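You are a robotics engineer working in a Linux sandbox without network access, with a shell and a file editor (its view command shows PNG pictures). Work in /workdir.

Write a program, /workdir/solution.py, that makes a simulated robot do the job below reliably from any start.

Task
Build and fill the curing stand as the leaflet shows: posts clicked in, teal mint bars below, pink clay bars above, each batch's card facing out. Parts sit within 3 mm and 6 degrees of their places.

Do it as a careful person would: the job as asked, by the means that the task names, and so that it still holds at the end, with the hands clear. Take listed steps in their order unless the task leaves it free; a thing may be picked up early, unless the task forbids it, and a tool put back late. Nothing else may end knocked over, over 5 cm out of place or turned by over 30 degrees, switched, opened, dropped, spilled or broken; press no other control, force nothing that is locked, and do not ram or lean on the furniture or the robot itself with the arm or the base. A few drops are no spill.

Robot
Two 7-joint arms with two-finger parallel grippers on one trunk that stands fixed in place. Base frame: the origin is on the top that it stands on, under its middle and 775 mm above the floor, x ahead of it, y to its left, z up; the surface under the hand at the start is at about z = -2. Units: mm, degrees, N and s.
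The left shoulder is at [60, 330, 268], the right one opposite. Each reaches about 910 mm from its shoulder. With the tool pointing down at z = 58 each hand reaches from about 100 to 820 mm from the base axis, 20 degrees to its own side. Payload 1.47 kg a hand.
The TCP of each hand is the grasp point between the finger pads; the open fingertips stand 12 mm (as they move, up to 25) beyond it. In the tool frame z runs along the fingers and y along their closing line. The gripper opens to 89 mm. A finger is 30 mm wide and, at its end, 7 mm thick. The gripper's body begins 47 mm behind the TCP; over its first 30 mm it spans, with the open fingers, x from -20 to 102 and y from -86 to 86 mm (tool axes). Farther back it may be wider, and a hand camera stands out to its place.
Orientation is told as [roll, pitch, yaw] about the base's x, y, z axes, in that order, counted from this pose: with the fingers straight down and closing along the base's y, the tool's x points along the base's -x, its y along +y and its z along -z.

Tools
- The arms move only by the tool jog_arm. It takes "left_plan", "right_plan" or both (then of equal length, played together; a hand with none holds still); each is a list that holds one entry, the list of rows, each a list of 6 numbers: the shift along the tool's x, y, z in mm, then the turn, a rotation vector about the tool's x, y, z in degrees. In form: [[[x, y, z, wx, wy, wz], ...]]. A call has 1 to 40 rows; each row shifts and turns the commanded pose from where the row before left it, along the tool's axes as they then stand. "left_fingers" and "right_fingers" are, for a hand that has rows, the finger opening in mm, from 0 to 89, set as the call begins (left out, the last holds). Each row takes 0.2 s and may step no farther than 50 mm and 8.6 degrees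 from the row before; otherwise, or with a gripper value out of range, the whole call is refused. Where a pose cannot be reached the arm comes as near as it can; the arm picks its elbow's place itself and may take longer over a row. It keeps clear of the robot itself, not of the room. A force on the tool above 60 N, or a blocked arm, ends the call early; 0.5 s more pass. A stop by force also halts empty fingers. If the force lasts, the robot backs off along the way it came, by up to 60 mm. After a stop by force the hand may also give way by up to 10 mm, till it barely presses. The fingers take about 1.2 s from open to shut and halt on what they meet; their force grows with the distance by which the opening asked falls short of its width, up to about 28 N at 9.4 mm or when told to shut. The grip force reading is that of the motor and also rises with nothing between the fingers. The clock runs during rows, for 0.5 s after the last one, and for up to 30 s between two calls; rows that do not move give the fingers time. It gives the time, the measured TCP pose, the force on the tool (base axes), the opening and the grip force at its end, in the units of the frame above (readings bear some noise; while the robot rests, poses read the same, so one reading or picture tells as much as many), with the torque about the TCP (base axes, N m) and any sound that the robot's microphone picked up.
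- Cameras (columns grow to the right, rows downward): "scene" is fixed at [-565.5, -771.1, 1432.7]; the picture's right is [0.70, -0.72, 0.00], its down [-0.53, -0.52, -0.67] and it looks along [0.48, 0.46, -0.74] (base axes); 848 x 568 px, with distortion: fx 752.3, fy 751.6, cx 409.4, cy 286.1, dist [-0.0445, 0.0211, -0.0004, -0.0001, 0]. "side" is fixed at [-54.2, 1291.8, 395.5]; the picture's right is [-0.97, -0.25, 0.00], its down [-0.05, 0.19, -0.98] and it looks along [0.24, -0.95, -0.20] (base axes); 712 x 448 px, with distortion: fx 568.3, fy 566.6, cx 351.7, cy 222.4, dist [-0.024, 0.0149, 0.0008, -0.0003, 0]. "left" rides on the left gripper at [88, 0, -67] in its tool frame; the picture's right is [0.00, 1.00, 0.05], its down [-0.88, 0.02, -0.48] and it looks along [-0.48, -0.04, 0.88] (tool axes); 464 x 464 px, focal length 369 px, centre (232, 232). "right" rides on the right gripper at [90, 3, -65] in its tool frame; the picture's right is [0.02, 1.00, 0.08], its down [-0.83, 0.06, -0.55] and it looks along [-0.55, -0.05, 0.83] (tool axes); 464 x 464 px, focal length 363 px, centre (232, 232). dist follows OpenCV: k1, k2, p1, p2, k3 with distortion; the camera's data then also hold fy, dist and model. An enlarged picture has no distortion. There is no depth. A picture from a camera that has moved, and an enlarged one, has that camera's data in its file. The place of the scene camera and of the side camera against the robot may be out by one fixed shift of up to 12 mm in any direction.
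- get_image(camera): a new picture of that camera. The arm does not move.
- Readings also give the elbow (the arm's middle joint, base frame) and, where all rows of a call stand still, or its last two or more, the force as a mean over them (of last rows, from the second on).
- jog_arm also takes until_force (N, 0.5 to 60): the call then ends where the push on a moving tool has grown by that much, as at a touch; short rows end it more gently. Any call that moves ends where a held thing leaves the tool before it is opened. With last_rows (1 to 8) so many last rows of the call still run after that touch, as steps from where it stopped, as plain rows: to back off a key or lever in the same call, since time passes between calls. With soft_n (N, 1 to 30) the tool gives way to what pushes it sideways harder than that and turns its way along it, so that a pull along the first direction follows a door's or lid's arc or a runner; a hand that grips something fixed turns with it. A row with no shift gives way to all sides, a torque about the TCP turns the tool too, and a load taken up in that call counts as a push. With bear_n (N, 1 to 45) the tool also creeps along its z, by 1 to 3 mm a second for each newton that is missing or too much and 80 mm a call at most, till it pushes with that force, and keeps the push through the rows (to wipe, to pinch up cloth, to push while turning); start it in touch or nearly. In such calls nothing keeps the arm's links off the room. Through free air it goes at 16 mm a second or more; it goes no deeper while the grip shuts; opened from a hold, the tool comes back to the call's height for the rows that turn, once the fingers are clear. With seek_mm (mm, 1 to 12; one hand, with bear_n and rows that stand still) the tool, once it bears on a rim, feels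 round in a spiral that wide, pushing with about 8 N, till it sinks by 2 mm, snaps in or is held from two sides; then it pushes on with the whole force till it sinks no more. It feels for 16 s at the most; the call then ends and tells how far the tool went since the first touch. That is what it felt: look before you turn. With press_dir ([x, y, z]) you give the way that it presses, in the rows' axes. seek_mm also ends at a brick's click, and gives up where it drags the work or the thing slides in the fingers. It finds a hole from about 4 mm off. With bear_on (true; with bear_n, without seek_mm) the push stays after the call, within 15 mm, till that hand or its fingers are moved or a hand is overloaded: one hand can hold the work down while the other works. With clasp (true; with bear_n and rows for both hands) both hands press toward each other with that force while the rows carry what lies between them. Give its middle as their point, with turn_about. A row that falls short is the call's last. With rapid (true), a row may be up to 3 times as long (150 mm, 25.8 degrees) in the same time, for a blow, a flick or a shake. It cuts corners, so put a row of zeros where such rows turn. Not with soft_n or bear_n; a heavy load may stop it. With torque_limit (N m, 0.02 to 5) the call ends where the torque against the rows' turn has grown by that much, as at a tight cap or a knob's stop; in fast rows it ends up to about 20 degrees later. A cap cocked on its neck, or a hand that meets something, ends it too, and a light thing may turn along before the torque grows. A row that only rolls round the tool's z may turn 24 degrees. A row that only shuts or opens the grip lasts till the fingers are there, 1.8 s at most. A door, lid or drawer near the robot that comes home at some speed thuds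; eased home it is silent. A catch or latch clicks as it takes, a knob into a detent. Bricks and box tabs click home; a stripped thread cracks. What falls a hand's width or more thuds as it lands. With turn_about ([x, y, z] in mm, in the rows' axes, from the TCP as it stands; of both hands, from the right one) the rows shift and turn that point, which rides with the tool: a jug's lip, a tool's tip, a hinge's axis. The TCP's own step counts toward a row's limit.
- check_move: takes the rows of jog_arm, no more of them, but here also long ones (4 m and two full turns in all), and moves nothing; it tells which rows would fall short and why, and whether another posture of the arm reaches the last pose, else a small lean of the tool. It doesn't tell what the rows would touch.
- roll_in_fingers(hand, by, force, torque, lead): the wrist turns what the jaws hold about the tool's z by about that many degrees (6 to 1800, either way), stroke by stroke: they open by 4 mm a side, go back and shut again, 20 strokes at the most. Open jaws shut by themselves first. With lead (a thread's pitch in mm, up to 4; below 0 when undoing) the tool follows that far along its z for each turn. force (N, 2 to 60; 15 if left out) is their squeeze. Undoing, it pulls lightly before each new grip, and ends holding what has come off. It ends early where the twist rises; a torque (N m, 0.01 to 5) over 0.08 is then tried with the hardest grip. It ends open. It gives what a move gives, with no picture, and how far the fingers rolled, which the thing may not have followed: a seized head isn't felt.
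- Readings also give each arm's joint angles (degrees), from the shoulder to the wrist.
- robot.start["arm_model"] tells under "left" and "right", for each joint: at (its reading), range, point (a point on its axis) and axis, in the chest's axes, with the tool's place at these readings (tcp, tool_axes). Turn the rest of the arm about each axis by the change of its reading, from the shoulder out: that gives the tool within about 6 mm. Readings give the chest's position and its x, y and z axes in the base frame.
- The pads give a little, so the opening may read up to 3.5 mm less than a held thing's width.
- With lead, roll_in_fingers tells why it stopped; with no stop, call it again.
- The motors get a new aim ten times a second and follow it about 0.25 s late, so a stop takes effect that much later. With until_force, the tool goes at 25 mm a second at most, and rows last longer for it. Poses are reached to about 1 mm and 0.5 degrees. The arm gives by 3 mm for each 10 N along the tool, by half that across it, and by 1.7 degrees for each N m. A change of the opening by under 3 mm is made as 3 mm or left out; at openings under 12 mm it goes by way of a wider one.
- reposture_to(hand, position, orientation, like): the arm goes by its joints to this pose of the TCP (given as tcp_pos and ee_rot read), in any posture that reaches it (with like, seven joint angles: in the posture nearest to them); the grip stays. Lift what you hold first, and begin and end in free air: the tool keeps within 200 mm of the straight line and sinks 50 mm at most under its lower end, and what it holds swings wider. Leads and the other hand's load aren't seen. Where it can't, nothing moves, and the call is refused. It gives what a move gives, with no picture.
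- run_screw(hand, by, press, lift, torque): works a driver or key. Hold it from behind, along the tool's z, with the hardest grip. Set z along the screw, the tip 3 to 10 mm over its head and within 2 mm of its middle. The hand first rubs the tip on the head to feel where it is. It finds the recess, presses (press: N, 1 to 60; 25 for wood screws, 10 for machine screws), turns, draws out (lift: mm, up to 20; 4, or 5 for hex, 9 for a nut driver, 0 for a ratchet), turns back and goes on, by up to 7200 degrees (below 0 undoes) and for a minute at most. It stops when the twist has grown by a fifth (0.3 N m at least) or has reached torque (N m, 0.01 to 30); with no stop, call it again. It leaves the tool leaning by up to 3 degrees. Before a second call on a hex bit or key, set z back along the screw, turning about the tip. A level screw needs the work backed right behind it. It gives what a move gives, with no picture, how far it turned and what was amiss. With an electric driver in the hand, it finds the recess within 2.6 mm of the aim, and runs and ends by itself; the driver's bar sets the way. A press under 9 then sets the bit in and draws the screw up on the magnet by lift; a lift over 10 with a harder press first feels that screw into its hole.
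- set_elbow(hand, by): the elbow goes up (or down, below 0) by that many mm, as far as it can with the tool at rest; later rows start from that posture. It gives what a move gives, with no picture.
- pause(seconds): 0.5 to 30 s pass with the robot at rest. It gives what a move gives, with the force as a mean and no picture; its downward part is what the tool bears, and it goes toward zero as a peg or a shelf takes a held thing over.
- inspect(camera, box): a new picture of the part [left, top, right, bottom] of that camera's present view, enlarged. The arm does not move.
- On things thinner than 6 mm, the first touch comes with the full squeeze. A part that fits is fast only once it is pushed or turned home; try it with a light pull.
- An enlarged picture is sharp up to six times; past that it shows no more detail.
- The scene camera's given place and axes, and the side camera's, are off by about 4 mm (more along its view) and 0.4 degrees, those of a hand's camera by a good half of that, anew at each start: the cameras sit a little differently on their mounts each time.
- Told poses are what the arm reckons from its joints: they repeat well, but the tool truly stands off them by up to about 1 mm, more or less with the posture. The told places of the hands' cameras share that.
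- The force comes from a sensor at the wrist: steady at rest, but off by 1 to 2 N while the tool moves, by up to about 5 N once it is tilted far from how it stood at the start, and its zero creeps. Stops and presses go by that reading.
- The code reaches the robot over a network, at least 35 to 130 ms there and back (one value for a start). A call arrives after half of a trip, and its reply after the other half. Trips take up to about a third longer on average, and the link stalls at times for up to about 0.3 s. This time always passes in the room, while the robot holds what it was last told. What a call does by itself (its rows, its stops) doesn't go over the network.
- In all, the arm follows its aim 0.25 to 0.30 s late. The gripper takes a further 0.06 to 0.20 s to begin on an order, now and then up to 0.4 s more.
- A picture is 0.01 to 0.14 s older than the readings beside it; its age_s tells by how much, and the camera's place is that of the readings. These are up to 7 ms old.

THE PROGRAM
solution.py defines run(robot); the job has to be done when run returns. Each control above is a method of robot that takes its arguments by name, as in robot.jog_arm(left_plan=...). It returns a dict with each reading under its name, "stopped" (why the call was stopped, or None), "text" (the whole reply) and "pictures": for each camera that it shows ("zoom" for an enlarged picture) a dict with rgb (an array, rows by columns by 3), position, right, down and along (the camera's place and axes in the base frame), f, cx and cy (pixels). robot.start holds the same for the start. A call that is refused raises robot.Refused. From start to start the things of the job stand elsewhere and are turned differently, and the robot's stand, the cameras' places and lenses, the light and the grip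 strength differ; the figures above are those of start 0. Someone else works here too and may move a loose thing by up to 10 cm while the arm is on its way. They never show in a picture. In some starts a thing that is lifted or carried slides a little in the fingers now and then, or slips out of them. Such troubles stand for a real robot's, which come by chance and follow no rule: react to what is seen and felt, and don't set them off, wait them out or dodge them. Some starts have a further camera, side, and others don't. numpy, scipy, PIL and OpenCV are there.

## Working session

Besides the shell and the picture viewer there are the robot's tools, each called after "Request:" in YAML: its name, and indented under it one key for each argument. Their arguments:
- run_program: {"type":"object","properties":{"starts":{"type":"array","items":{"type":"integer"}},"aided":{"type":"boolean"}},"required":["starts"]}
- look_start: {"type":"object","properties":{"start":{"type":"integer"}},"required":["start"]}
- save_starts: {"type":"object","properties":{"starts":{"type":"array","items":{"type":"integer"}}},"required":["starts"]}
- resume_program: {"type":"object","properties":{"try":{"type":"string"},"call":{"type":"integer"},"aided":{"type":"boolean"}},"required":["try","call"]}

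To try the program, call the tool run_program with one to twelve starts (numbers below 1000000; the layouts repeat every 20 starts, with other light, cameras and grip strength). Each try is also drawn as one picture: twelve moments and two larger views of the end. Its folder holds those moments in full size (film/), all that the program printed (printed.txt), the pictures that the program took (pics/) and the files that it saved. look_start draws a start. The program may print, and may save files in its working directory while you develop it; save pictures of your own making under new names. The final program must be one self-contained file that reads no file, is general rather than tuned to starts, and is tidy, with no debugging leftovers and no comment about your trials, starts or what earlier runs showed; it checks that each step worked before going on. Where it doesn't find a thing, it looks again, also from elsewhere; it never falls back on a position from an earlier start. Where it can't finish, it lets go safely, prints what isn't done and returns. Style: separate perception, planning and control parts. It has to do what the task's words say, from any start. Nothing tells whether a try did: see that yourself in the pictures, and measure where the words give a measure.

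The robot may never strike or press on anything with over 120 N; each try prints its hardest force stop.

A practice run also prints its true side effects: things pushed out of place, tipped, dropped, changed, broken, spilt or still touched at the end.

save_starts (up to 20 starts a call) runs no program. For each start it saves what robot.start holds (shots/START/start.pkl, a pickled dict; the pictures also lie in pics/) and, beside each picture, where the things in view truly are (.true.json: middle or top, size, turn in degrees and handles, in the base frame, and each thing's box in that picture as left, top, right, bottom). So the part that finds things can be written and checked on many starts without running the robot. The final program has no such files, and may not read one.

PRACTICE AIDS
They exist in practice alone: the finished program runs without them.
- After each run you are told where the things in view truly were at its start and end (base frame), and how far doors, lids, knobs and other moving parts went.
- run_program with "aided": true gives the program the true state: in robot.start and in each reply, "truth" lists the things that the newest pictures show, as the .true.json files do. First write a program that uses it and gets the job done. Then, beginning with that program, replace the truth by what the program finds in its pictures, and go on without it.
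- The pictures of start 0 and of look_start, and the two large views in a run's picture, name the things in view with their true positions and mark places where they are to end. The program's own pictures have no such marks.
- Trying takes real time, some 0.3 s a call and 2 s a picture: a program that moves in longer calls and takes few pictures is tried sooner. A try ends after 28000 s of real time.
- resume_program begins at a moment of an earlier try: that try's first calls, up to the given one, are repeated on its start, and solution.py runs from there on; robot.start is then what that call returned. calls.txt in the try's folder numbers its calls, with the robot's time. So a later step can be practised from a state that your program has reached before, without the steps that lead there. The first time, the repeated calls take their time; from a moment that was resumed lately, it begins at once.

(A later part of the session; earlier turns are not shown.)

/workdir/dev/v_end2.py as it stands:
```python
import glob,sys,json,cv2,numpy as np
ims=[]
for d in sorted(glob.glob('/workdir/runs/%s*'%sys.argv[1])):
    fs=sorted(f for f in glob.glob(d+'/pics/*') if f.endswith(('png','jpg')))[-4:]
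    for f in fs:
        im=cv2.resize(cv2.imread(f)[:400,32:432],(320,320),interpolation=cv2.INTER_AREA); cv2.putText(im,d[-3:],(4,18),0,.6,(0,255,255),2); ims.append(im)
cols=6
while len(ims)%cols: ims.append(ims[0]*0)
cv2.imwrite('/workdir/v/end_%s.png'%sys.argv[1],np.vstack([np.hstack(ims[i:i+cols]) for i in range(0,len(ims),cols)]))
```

View /workdir/runs/054_start602/film.png

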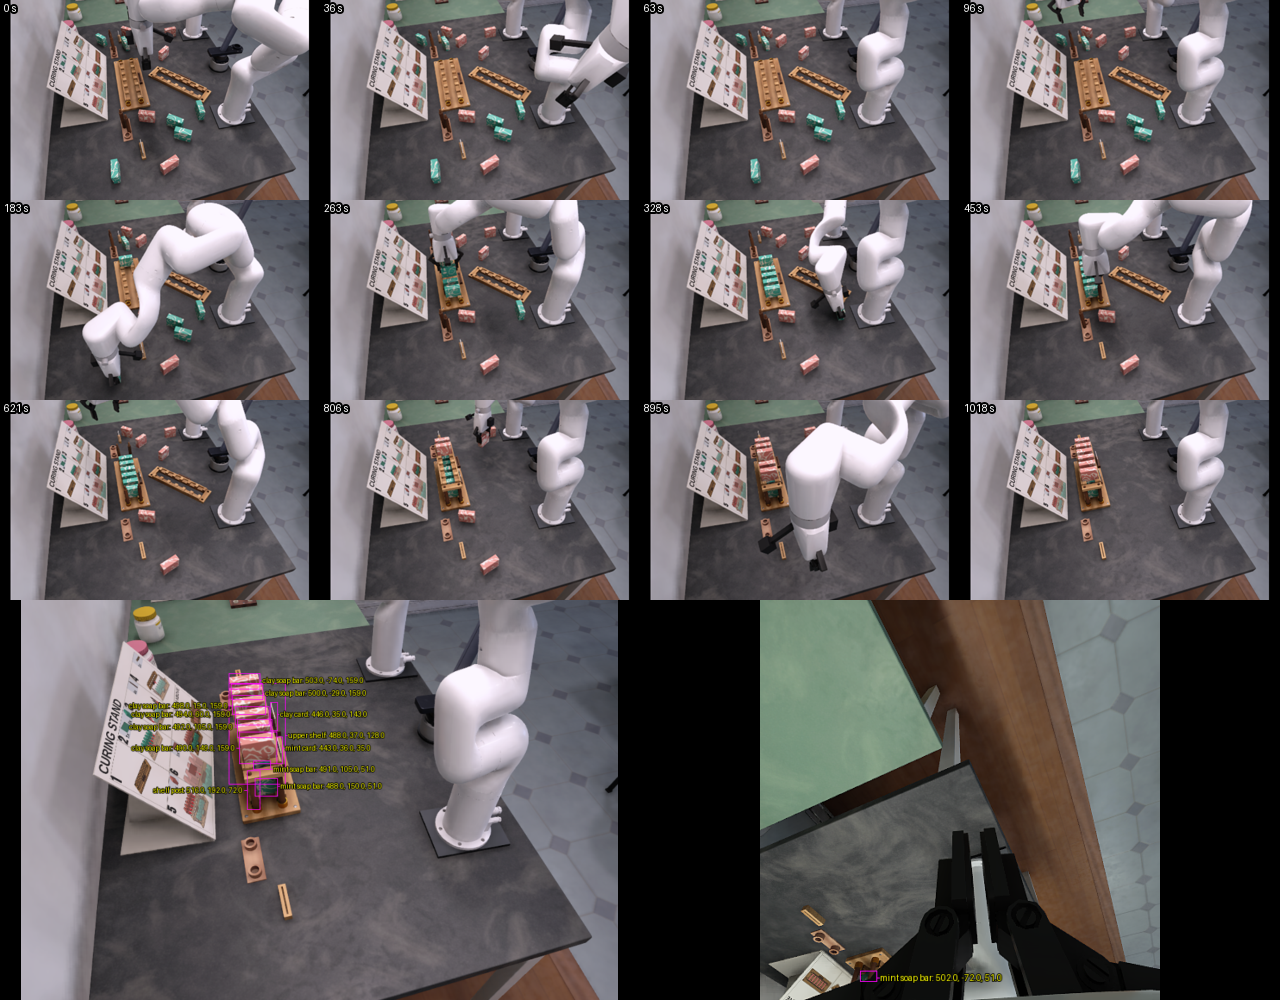

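View /workdir/v/end_054.png

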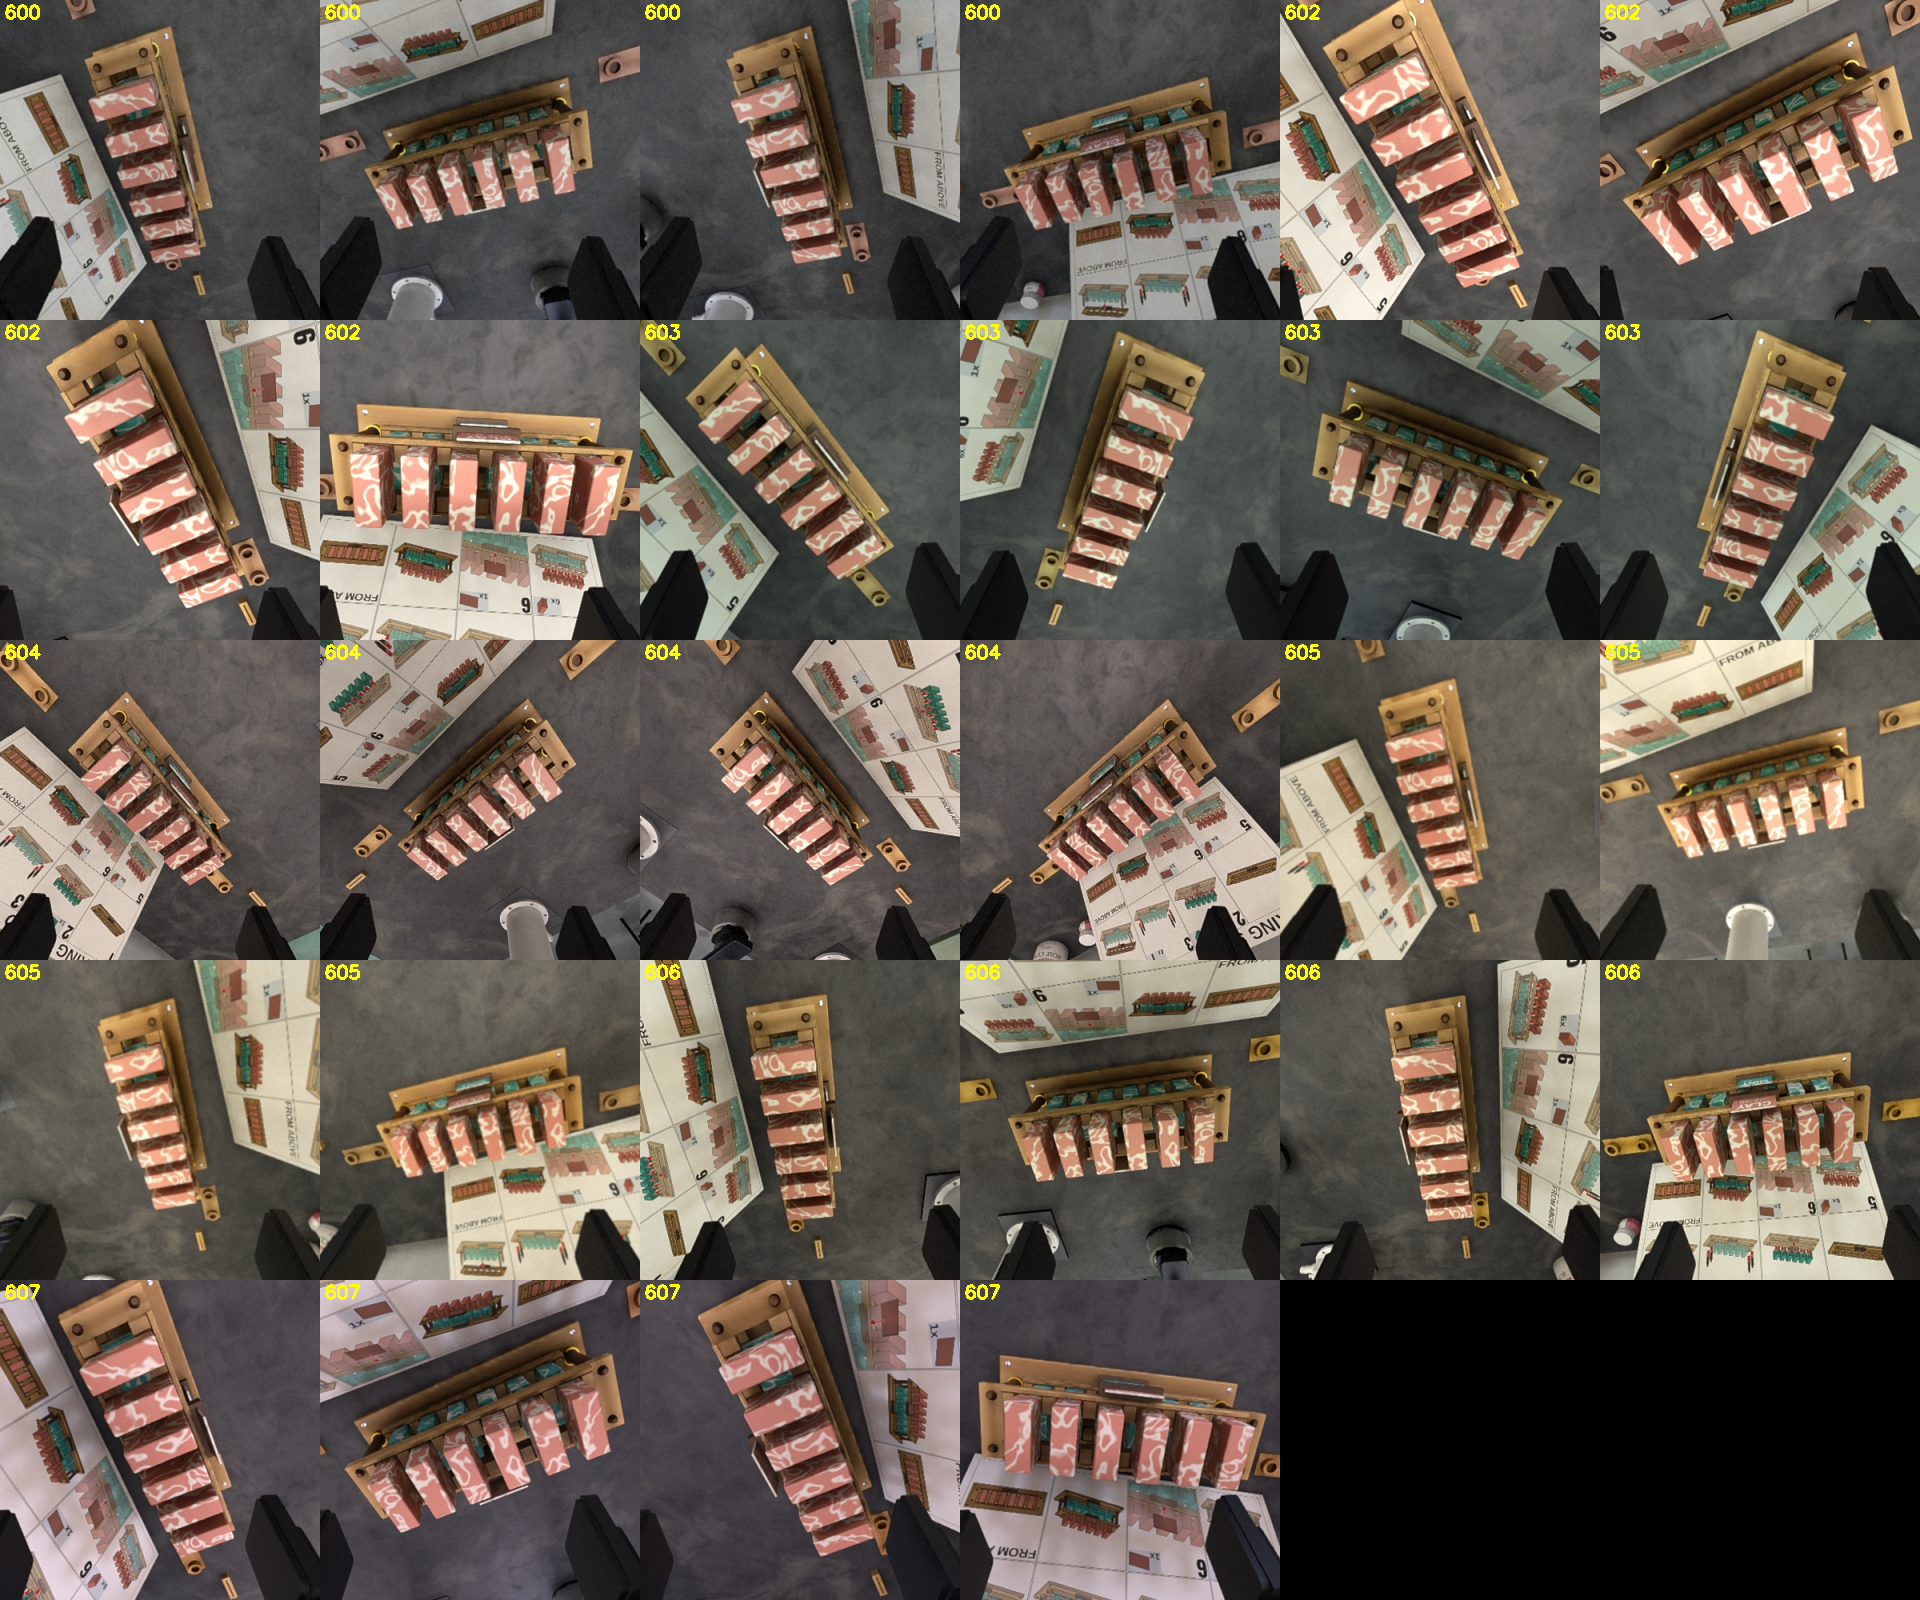

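Request:
run_program:
  starts: [608,610,611,618,619,601,609]

```text
start 608: the program ran to its end; ended at 940 s after 554 calls; force stops 0; side effects: none; picture: runs/055_start608/film.png
truly, at the start (base frame, mm): upper shelf middle [259.0, 40.0, 1.0], turned 111.0 degrees; mint soap bar middle [236.0, 344.0, 17.0], turned -108.0 degrees; mint soap bar middle [432.0, 517.0, 17.0], turned -177.0 degrees; mint soap bar middle [258.0, -413.0, 17.0], turned 119.0 degrees; mint soap bar middle [498.0, 222.0, 17.0], turned 71.0 degrees; mint soap bar middle [272.0, 259.0, 17.0], turned -50.0 degrees; mint soap bar middle [650.0, 331.0, 17.0], turned -105.0 degrees; mint card middle [455.0, 429.0, 15.0], turned -90.0 degrees; clay soap bar middle [199.0, -285.0, 17.0], turned -3.0 degrees; clay soap bar middle [406.0, -298.0, 17.0], turned 135.0 degrees; clay soap bar middle [310.0, -222.0, 17.0], turned -13.0 degrees; clay soap bar middle [402.0, 369.0, 17.0], turned -145.0 degrees; clay soap bar middle [569.0, -370.0, 17.0], turned -127.0 degrees; clay soap bar middle [459.0, -196.0, 11.0], turned -99.0 degrees; clay card middle [461.0, -393.0, 15.0], turned -90.0 degrees; shelf post middle [502.0, 293.0, 53.0], turned -73.0 degrees
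truly, at the end (base frame, mm): upper shelf middle [440.0, 18.0, 114.0], turned -90.0 degrees; mint soap bar middle [450.0, -97.0, 43.0], turned 90.0 degrees; mint soap bar middle [448.0, 133.0, 43.0], turned 90.0 degrees; mint soap bar middle [450.0, -51.0, 43.0], turned 90.0 degrees; mint soap bar middle [449.0, -6.0, 43.0], turned -89.0 degrees; mint soap bar middle [449.0, 41.0, 43.0], turned 90.0 degrees; mint soap bar middle [448.0, 86.0, 43.0], turned 90.0 degrees; mint card middle [396.0, 18.0, 29.0], turned -89.0 degrees; clay soap bar middle [449.0, -51.0, 143.0], turned -90.0 degrees; clay soap bar middle [449.0, -97.0, 143.0], turned 90.0 degrees; clay soap bar middle [447.0, 87.0, 143.0], turned -90.0 degrees; clay soap bar middle [448.0, 132.0, 143.0], turned 90.0 degrees; clay soap bar middle [449.0, -6.0, 143.0], turned -89.0 degrees; clay soap bar middle [448.0, 41.0, 143.0], turned 90.0 degrees; clay card middle [396.0, 18.0, 128.0], turned -90.0 degrees; shelf post middle [416.0, 174.0, 63.0], turned -142.0 degrees
The stand is built and filled.

start 610: the program ran to its end; ended at 1095 s after 648 calls; force stops 0; side effects: none; picture: runs/055_start610/film.png
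truly, at the start (base frame, mm): upper shelf middle [182.0, -74.0, 10.0], turned -71.0 degrees; mint soap bar middle [529.0, -258.0, 28.0], turned 23.0 degrees; mint soap bar middle [221.0, -307.0, 28.0], turned 84.0 degrees; mint soap bar middle [436.0, -366.0, 28.0], turned 161.0 degrees; mint soap bar middle [378.0, -203.0, 28.0], turned -1.0 degrees; mint soap bar middle [204.0, 317.0, 28.0], turned 76.0 degrees; mint soap bar middle [340.0, 58.0, 28.0], turned -151.0 degrees; mint card middle [467.0, 434.0, 25.0], turned -84.0 degrees; clay soap bar middle [708.0, 373.0, 28.0], turned 29.0 degrees; clay soap bar middle [381.0, -48.0, 28.0], turned 19.0 degrees; clay soap bar middle [552.0, -193.0, 28.0], turned 85.0 degrees; clay soap bar middle [319.0, 251.0, 28.0], turned 25.0 degrees; clay soap bar middle [402.0, 444.0, 28.0], turned -158.0 degrees; clay soap bar middle [42.0, 170.0, 28.0], turned 159.0 degrees; clay card middle [556.0, -420.0, 25.0], turned -84.0 degrees; shelf post middle [535.0, 275.0, 66.0], turned -84.0 degrees
truly, at the end (base frame, mm): upper shelf middle [492.0, 6.0, 130.0], turned -84.0 degrees; mint soap bar middle [503.0, -17.0, 55.0], turned 96.0 degrees; mint soap bar middle [499.0, 29.0, 55.0], turned -84.0 degrees; mint soap bar middle [508.0, -63.0, 55.0], turned 96.0 degrees; mint soap bar middle [512.0, -108.0, 55.0], turned -84.0 degrees; mint soap bar middle [494.0, 74.0, 55.0], turned -84.0 degrees; mint soap bar middle [488.0, 120.0, 55.0], turned -84.0 degrees; mint card middle [448.0, 0.0, 40.0], turned -84.0 degrees; clay soap bar middle [493.0, 74.0, 160.0], turned 96.0 degrees; clay soap bar middle [498.0, 29.0, 160.0], turned -84.0 degrees; clay soap bar middle [507.0, -61.0, 160.0], turned 96.0 degrees; clay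 soap bar middle [504.0, -17.0, 160.0], turned -84.0 degrees; clay soap bar middle [488.0, 121.0, 160.0], turned 96.0 degrees; clay soap bar middle [512.0, -107.0, 160.0], turned 96.0 degrees; clay card middle [448.0, 1.0, 145.0], turned -84.0 degrees; shelf post middle [515.0, 164.0, 76.0], turned -120.0 degrees
Looking again: the post is not where it was.
The stand is built and filled.

start 611: the program ran to its end; ended at 997 s after 562 calls; force stops 0; side effects: none; picture: runs/055_start611/film.png
truly, at the start (base frame, mm): upper shelf middle [228.0, 114.0, 6.0], turned 57.0 degrees; mint soap bar middle [403.0, 718.0, 25.0], turned 165.0 degrees; mint soap bar middle [419.0, -79.0, 25.0], turned 46.0 degrees; mint soap bar middle [469.0, 394.0, 25.0], turned 107.0 degrees; mint soap bar middle [234.0, -169.0, 25.0], turned -81.0 degrees; mint soap bar middle [326.0, -93.0, 25.0], turned 93.0 degrees; mint soap bar middle [62.0, 511.0, 25.0], turned 12.0 degrees; mint card middle [445.0, 619.0, 22.0], turned -87.0 degrees; clay soap bar middle [631.0, -200.0, 25.0], turned 121.0 degrees; clay soap bar middle [628.0, 703.0, 25.0], turned 41.0 degrees; clay soap bar middle [702.0, 445.0, 25.0], turned -20.0 degrees; clay soap bar middle [322.0, 530.0, 25.0], turned 168.0 degrees; clay soap bar middle [275.0, -261.0, 25.0], turned -146.0 degrees; clay soap bar middle [651.0, -87.0, 25.0], turned 105.0 degrees; clay card middle [494.0, -241.0, 22.0], turned -87.0 degrees; shelf post middle [485.0, 482.0, 66.0], turned -97.0 degrees
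truly, at the end (base frame, mm): upper shelf middle [452.0, 188.0, 135.0], turned -87.0 degrees; mint soap bar middle [454.0, 301.0, 54.0], turned -87.0 degrees; mint soap bar middle [464.0, 121.0, 54.0], turned -87.0 degrees; mint soap bar middle [461.0, 165.0, 54.0], turned -86.0 degrees; mint soap bar middle [456.0, 255.0, 54.0], turned -87.0 degrees; mint soap bar middle [466.0, 77.0, 54.0], turned -87.0 degrees; mint soap bar middle [458.0, 211.0, 54.0], turned 93.0 degrees; mint card middle [407.0, 186.0, 38.0], turned -87.0 degrees; clay soap bar middle [467.0, 76.0, 167.0], turned 93.0 degrees; clay soap bar middle [459.0, 211.0, 167.0], turned 93.0 degrees; clay soap bar middle [463.0, 121.0, 167.0], turned 93.0 degrees; clay soap bar middle [454.0, 300.0, 167.0], turned 93.0 degrees; clay soap bar middle [457.0, 255.0, 167.0], turned -87.0 degrees; clay soap bar middle [462.0, 165.0, 167.0], turned 93.0 degrees; clay card middle [409.0, 186.0, 151.0], turned -87.0 degrees; shelf post middle [481.0, 343.0, 77.0], turned -22.0 degrees
The stand is built and filled.

start 618: the program ran to its end; ended at 977 s after 580 calls; force stops 0; side effects: none; picture: runs/055_start618/film.png
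truly, at the start (base frame, mm): upper shelf middle [294.0, -121.0, 9.0], turned -86.0 degrees; mint soap bar middle [368.0, 311.0, 26.0], turned 48.0 degrees; mint soap bar middle [291.0, -492.0, 26.0], turned 65.0 degrees; mint soap bar middle [166.0, -98.0, 26.0], turned 9.0 degrees; mint soap bar middle [261.0, 345.0, 26.0], turned -82.0 degrees; mint soap bar middle [147.0, 264.0, 26.0], turned 105.0 degrees; mint soap bar middle [219.0, 231.0, 26.0], turned -72.0 degrees; mint card middle [461.0, 349.0, 23.0], turned -84.0 degrees; clay soap bar middle [457.0, -443.0, 26.0], turned -90.0 degrees; clay soap bar middle [374.0, 77.0, 26.0], turned -127.0 degrees; clay soap bar middle [600.0, 328.0, 26.0], turned 137.0 degrees; clay soap bar middle [407.0, -231.0, 26.0], turned -50.0 degrees; clay soap bar middle [752.0, -278.0, 26.0], turned 45.0 degrees; clay soap bar middle [384.0, -425.0, 26.0], turned 156.0 degrees; clay card middle [551.0, -477.0, 23.0], turned -84.0 degrees; shelf post middle [530.0, 196.0, 63.0], turned -84.0 degrees
truly, at the end (base frame, mm): upper shelf middle [487.0, -66.0, 125.0], turned -84.0 degrees; mint soap bar middle [488.0, 0.0, 52.0], turned 96.0 degrees; mint soap bar middle [506.0, -174.0, 52.0], turned 96.0 degrees; mint soap bar middle [483.0, 45.0, 52.0], turned 96.0 degrees; mint soap bar middle [498.0, -87.0, 52.0], turned 96.0 degrees; mint soap bar middle [493.0, -43.0, 52.0], turned -84.0 degrees; mint soap bar middle [502.0, -130.0, 52.0], turned 96.0 degrees; mint card middle [444.0, -70.0, 38.0], turned -83.0 degrees; clay soap bar middle [507.0, -175.0, 155.0], turned -84.0 degrees; clay soap bar middle [497.0, -87.0, 155.0], turned -84.0 degrees; clay soap bar middle [484.0, 44.0, 155.0], turned 96.0 degrees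; clay soap bar middle [493.0, -43.0, 155.0], turned -84.0 degrees; clay soap bar middle [488.0, 1.0, 155.0], turned -84.0 degrees; clay soap bar middle [502.0, -131.0, 155.0], turned 96.0 degrees; clay card middle [444.0, -71.0, 140.0], turned -84.0 degrees; shelf post middle [448.0, 81.0, 73.0], turned 62.0 degrees
The stand is built and filled.

start 619: the program ran to its end; ended at 946 s after 575 calls; force stops 0; side effects: none; picture: runs/055_start619/film.png
truly, at the start (base frame, mm): upper shelf middle [331.0, -219.0, 4.0], turned -90.0 degrees; mint soap bar middle [656.0, -702.0, 23.0], turned 24.0 degrees; mint soap bar middle [169.0, -82.0, 23.0], turned 49.0 degrees; mint soap bar middle [441.0, -516.0, 23.0], turned 63.0 degrees; mint soap bar middle [410.0, -162.0, 23.0], turned -3.0 degrees; mint soap bar middle [719.0, -472.0, 23.0], turned 136.0 degrees; mint soap bar middle [169.0, 18.0, 23.0], turned -14.0 degrees; mint card middle [466.0, 212.0, 20.0], turned -84.0 degrees; clay soap bar middle [431.0, 14.0, 23.0], turned 159.0 degrees; clay soap bar middle [342.0, 249.0, 23.0], turned -84.0 degrees; clay soap bar middle [201.0, -153.0, 23.0], turned 105.0 degrees; clay soap bar middle [370.0, -623.0, 23.0], turned -70.0 degrees; clay soap bar middle [204.0, 252.0, 23.0], turned 72.0 degrees; clay soap bar middle [387.0, -435.0, 23.0], turned -80.0 degrees; clay card middle [553.0, -609.0, 20.0], turned -84.0 degrees; shelf post middle [531.0, 59.0, 62.0], turned -84.0 degrees
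truly, at the end (base frame, mm): upper shelf middle [492.0, -200.0, 128.0], turned -84.0 degrees; mint soap bar middle [498.0, -178.0, 51.0], turned 96.0 degrees; mint soap bar middle [488.0, -92.0, 51.0], turned 96.0 degrees; mint soap bar middle [506.0, -264.0, 51.0], turned -84.0 degrees; mint soap bar middle [511.0, -308.0, 51.0], turned 96.0 degrees; mint soap bar middle [492.0, -135.0, 51.0], turned 96.0 degrees; mint soap bar middle [502.0, -222.0, 51.0], turned -84.0 degrees; mint card middle [449.0, -205.0, 35.0], turned -84.0 degrees; clay soap bar middle [498.0, -178.0, 159.0], turned 96.0 degrees; clay soap bar middle [488.0, -92.0, 159.0], turned -84.0 degrees; clay soap bar middle [493.0, -134.0, 159.0], turned 96.0 degrees; clay soap bar middle [507.0, -264.0, 159.0], turned 96.0 degrees; clay soap bar middle [511.0, -307.0, 159.0], turned 96.0 degrees; clay soap bar middle [503.0, -221.0, 159.0], turned 96.0 degrees; clay card middle [450.0, -205.0, 143.0], turned -84.0 degrees; shelf post middle [544.0, -344.0, 72.0], turned -7.0 degrees
The stand is built and filled.

start 601: the program ran to its end; ended at 1194 s after 678 calls; force stops 0; side effects: none; picture: runs/055_start601/film.png
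truly, at the start (base frame, mm): upper shelf middle [123.0, 1.0, 3.0], turned -96.0 degrees; mint soap bar middle [186.0, 247.0, 21.0], turned -71.0 degrees; mint soap bar middle [213.0, -384.0, 21.0], turned 105.0 degrees; mint soap bar middle [369.0, 450.0, 21.0], turned 1.0 degrees; mint soap bar middle [217.0, 403.0, 21.0], turned -87.0 degrees; mint soap bar middle [330.0, 152.0, 21.0], turned 18.0 degrees; mint soap bar middle [401.0, -286.0, 21.0], turned -161.0 degrees; mint card middle [470.0, 444.0, 19.0], turned -92.0 degrees; clay soap bar middle [320.0, 33.0, 21.0], turned -17.0 degrees; clay soap bar middle [520.0, 540.0, 21.0], turned 49.0 degrees; clay soap bar middle [305.0, -374.0, 21.0], turned -30.0 degrees; clay soap bar middle [404.0, 261.0, 21.0], turned 76.0 degrees; clay soap bar middle [287.0, -50.0, 21.0], turned -36.0 degrees; clay soap bar middle [572.0, -246.0, 21.0], turned 48.0 degrees; clay card middle [440.0, -393.0, 19.0], turned -92.0 degrees; shelf post middle [507.0, 281.0, 60.0], turned -92.0 degrees
truly, at the end (base frame, mm): upper shelf middle [438.0, 26.0, 125.0], turned -92.0 degrees; mint soap bar middle [443.0, -42.0, 49.0], turned -92.0 degrees; mint soap bar middle [447.0, 49.0, 49.0], turned -92.0 degrees; mint soap bar middle [449.0, 139.0, 49.0], turned 88.0 degrees; mint soap bar middle [445.0, 2.0, 49.0], turned 88.0 degrees; mint soap bar middle [448.0, 94.0, 49.0], turned 88.0 degrees; mint soap bar middle [441.0, -86.0, 49.0], turned 88.0 degrees; mint card middle [393.0, 28.0, 34.0], turned -92.0 degrees; clay soap bar middle [444.0, -41.0, 157.0], turned 88.0 degrees; clay soap bar middle [448.0, 93.0, 157.0], turned -92.0 degrees; clay soap bar middle [446.0, 4.0, 157.0], turned -92.0 degrees; clay soap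 bar middle [446.0, 48.0, 157.0], turned 88.0 degrees; clay soap bar middle [451.0, 138.0, 157.0], turned -92.0 degrees; clay soap bar middle [442.0, -87.0, 157.0], turned 88.0 degrees; clay card middle [394.0, 28.0, 141.0], turned -92.0 degrees; shelf post middle [481.0, 178.0, 71.0], turned -64.0 degrees
Looking again: the clay card slipped out of the fingers.
The stand is built and filled.

start 609: the program ran to its end; ended at 895 s after 565 calls; force stops 0; side effects: none; picture: runs/055_start609/film.png
truly, at the start (base frame, mm): upper shelf middle [210.0, -151.0, 4.0], turned 81.0 degrees; mint soap bar middle [417.0, -14.0, 22.0], turned 1.0 degrees; mint soap bar middle [450.0, 396.0, 22.0], turned 141.0 degrees; mint soap bar middle [154.0, -457.0, 22.0], turned 104.0 degrees; mint soap bar middle [622.0, -296.0, 22.0], turned -1.0 degrees; mint soap bar middle [152.0, 195.0, 22.0], turned 44.0 degrees; mint soap bar middle [409.0, 87.0, 22.0], turned 105.0 degrees; mint card middle [491.0, 300.0, 19.0], turned -85.0 degrees; clay soap bar middle [426.0, -672.0, 22.0], turned -102.0 degrees; clay soap bar middle [469.0, -512.0, 22.0], turned -144.0 degrees; clay soap bar middle [455.0, -418.0, 22.0], turned -55.0 degrees; clay soap bar middle [353.0, -208.0, 22.0], turned 25.0 degrees; clay soap bar middle [673.0, -432.0, 22.0], turned -171.0 degrees; clay soap bar middle [267.0, 202.0, 22.0], turned 79.0 degrees; clay card middle [563.0, -556.0, 19.0], turned -85.0 degrees; shelf post middle [553.0, 139.0, 60.0], turned -85.0 degrees
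truly, at the end (base frame, mm): upper shelf middle [508.0, -129.0, 124.0], turned -85.0 degrees; mint soap bar middle [523.0, -197.0, 49.0], turned -85.0 degrees; mint soap bar middle [507.0, -14.0, 49.0], turned -85.0 degrees; mint soap bar middle [515.0, -105.0, 49.0], turned -85.0 degrees; mint soap bar middle [512.0, -60.0, 49.0], turned 95.0 degrees; mint soap bar middle [519.0, -152.0, 49.0], turned 95.0 degrees; mint soap bar middle [526.0, -243.0, 49.0], turned 95.0 degrees; mint card middle [463.0, -133.0, 34.0], turned -85.0 degrees; clay soap bar middle [518.0, -152.0, 154.0], turned -86.0 degrees; clay soap bar middle [522.0, -198.0, 154.0], turned -85.0 degrees; clay soap bar middle [526.0, -243.0, 154.0], turned 95.0 degrees; clay soap bar middle [515.0, -104.0, 154.0], turned 94.0 degrees; clay soap bar middle [507.0, -14.0, 154.0], turned 94.0 degrees; clay soap bar middle [510.0, -60.0, 154.0], turned 95.0 degrees; clay card middle [465.0, -133.0, 139.0], turned -85.0 degrees; shelf post middle [535.0, 31.0, 70.0], turned -37.0 degrees
The stand is built and filled.
```

```bash
cd /workdir && python3 dev/v_end2.py 055 && md5sum solution.py
```

```text
b0542478c5bd29fae0b43e6401c489f6  solution.py
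```

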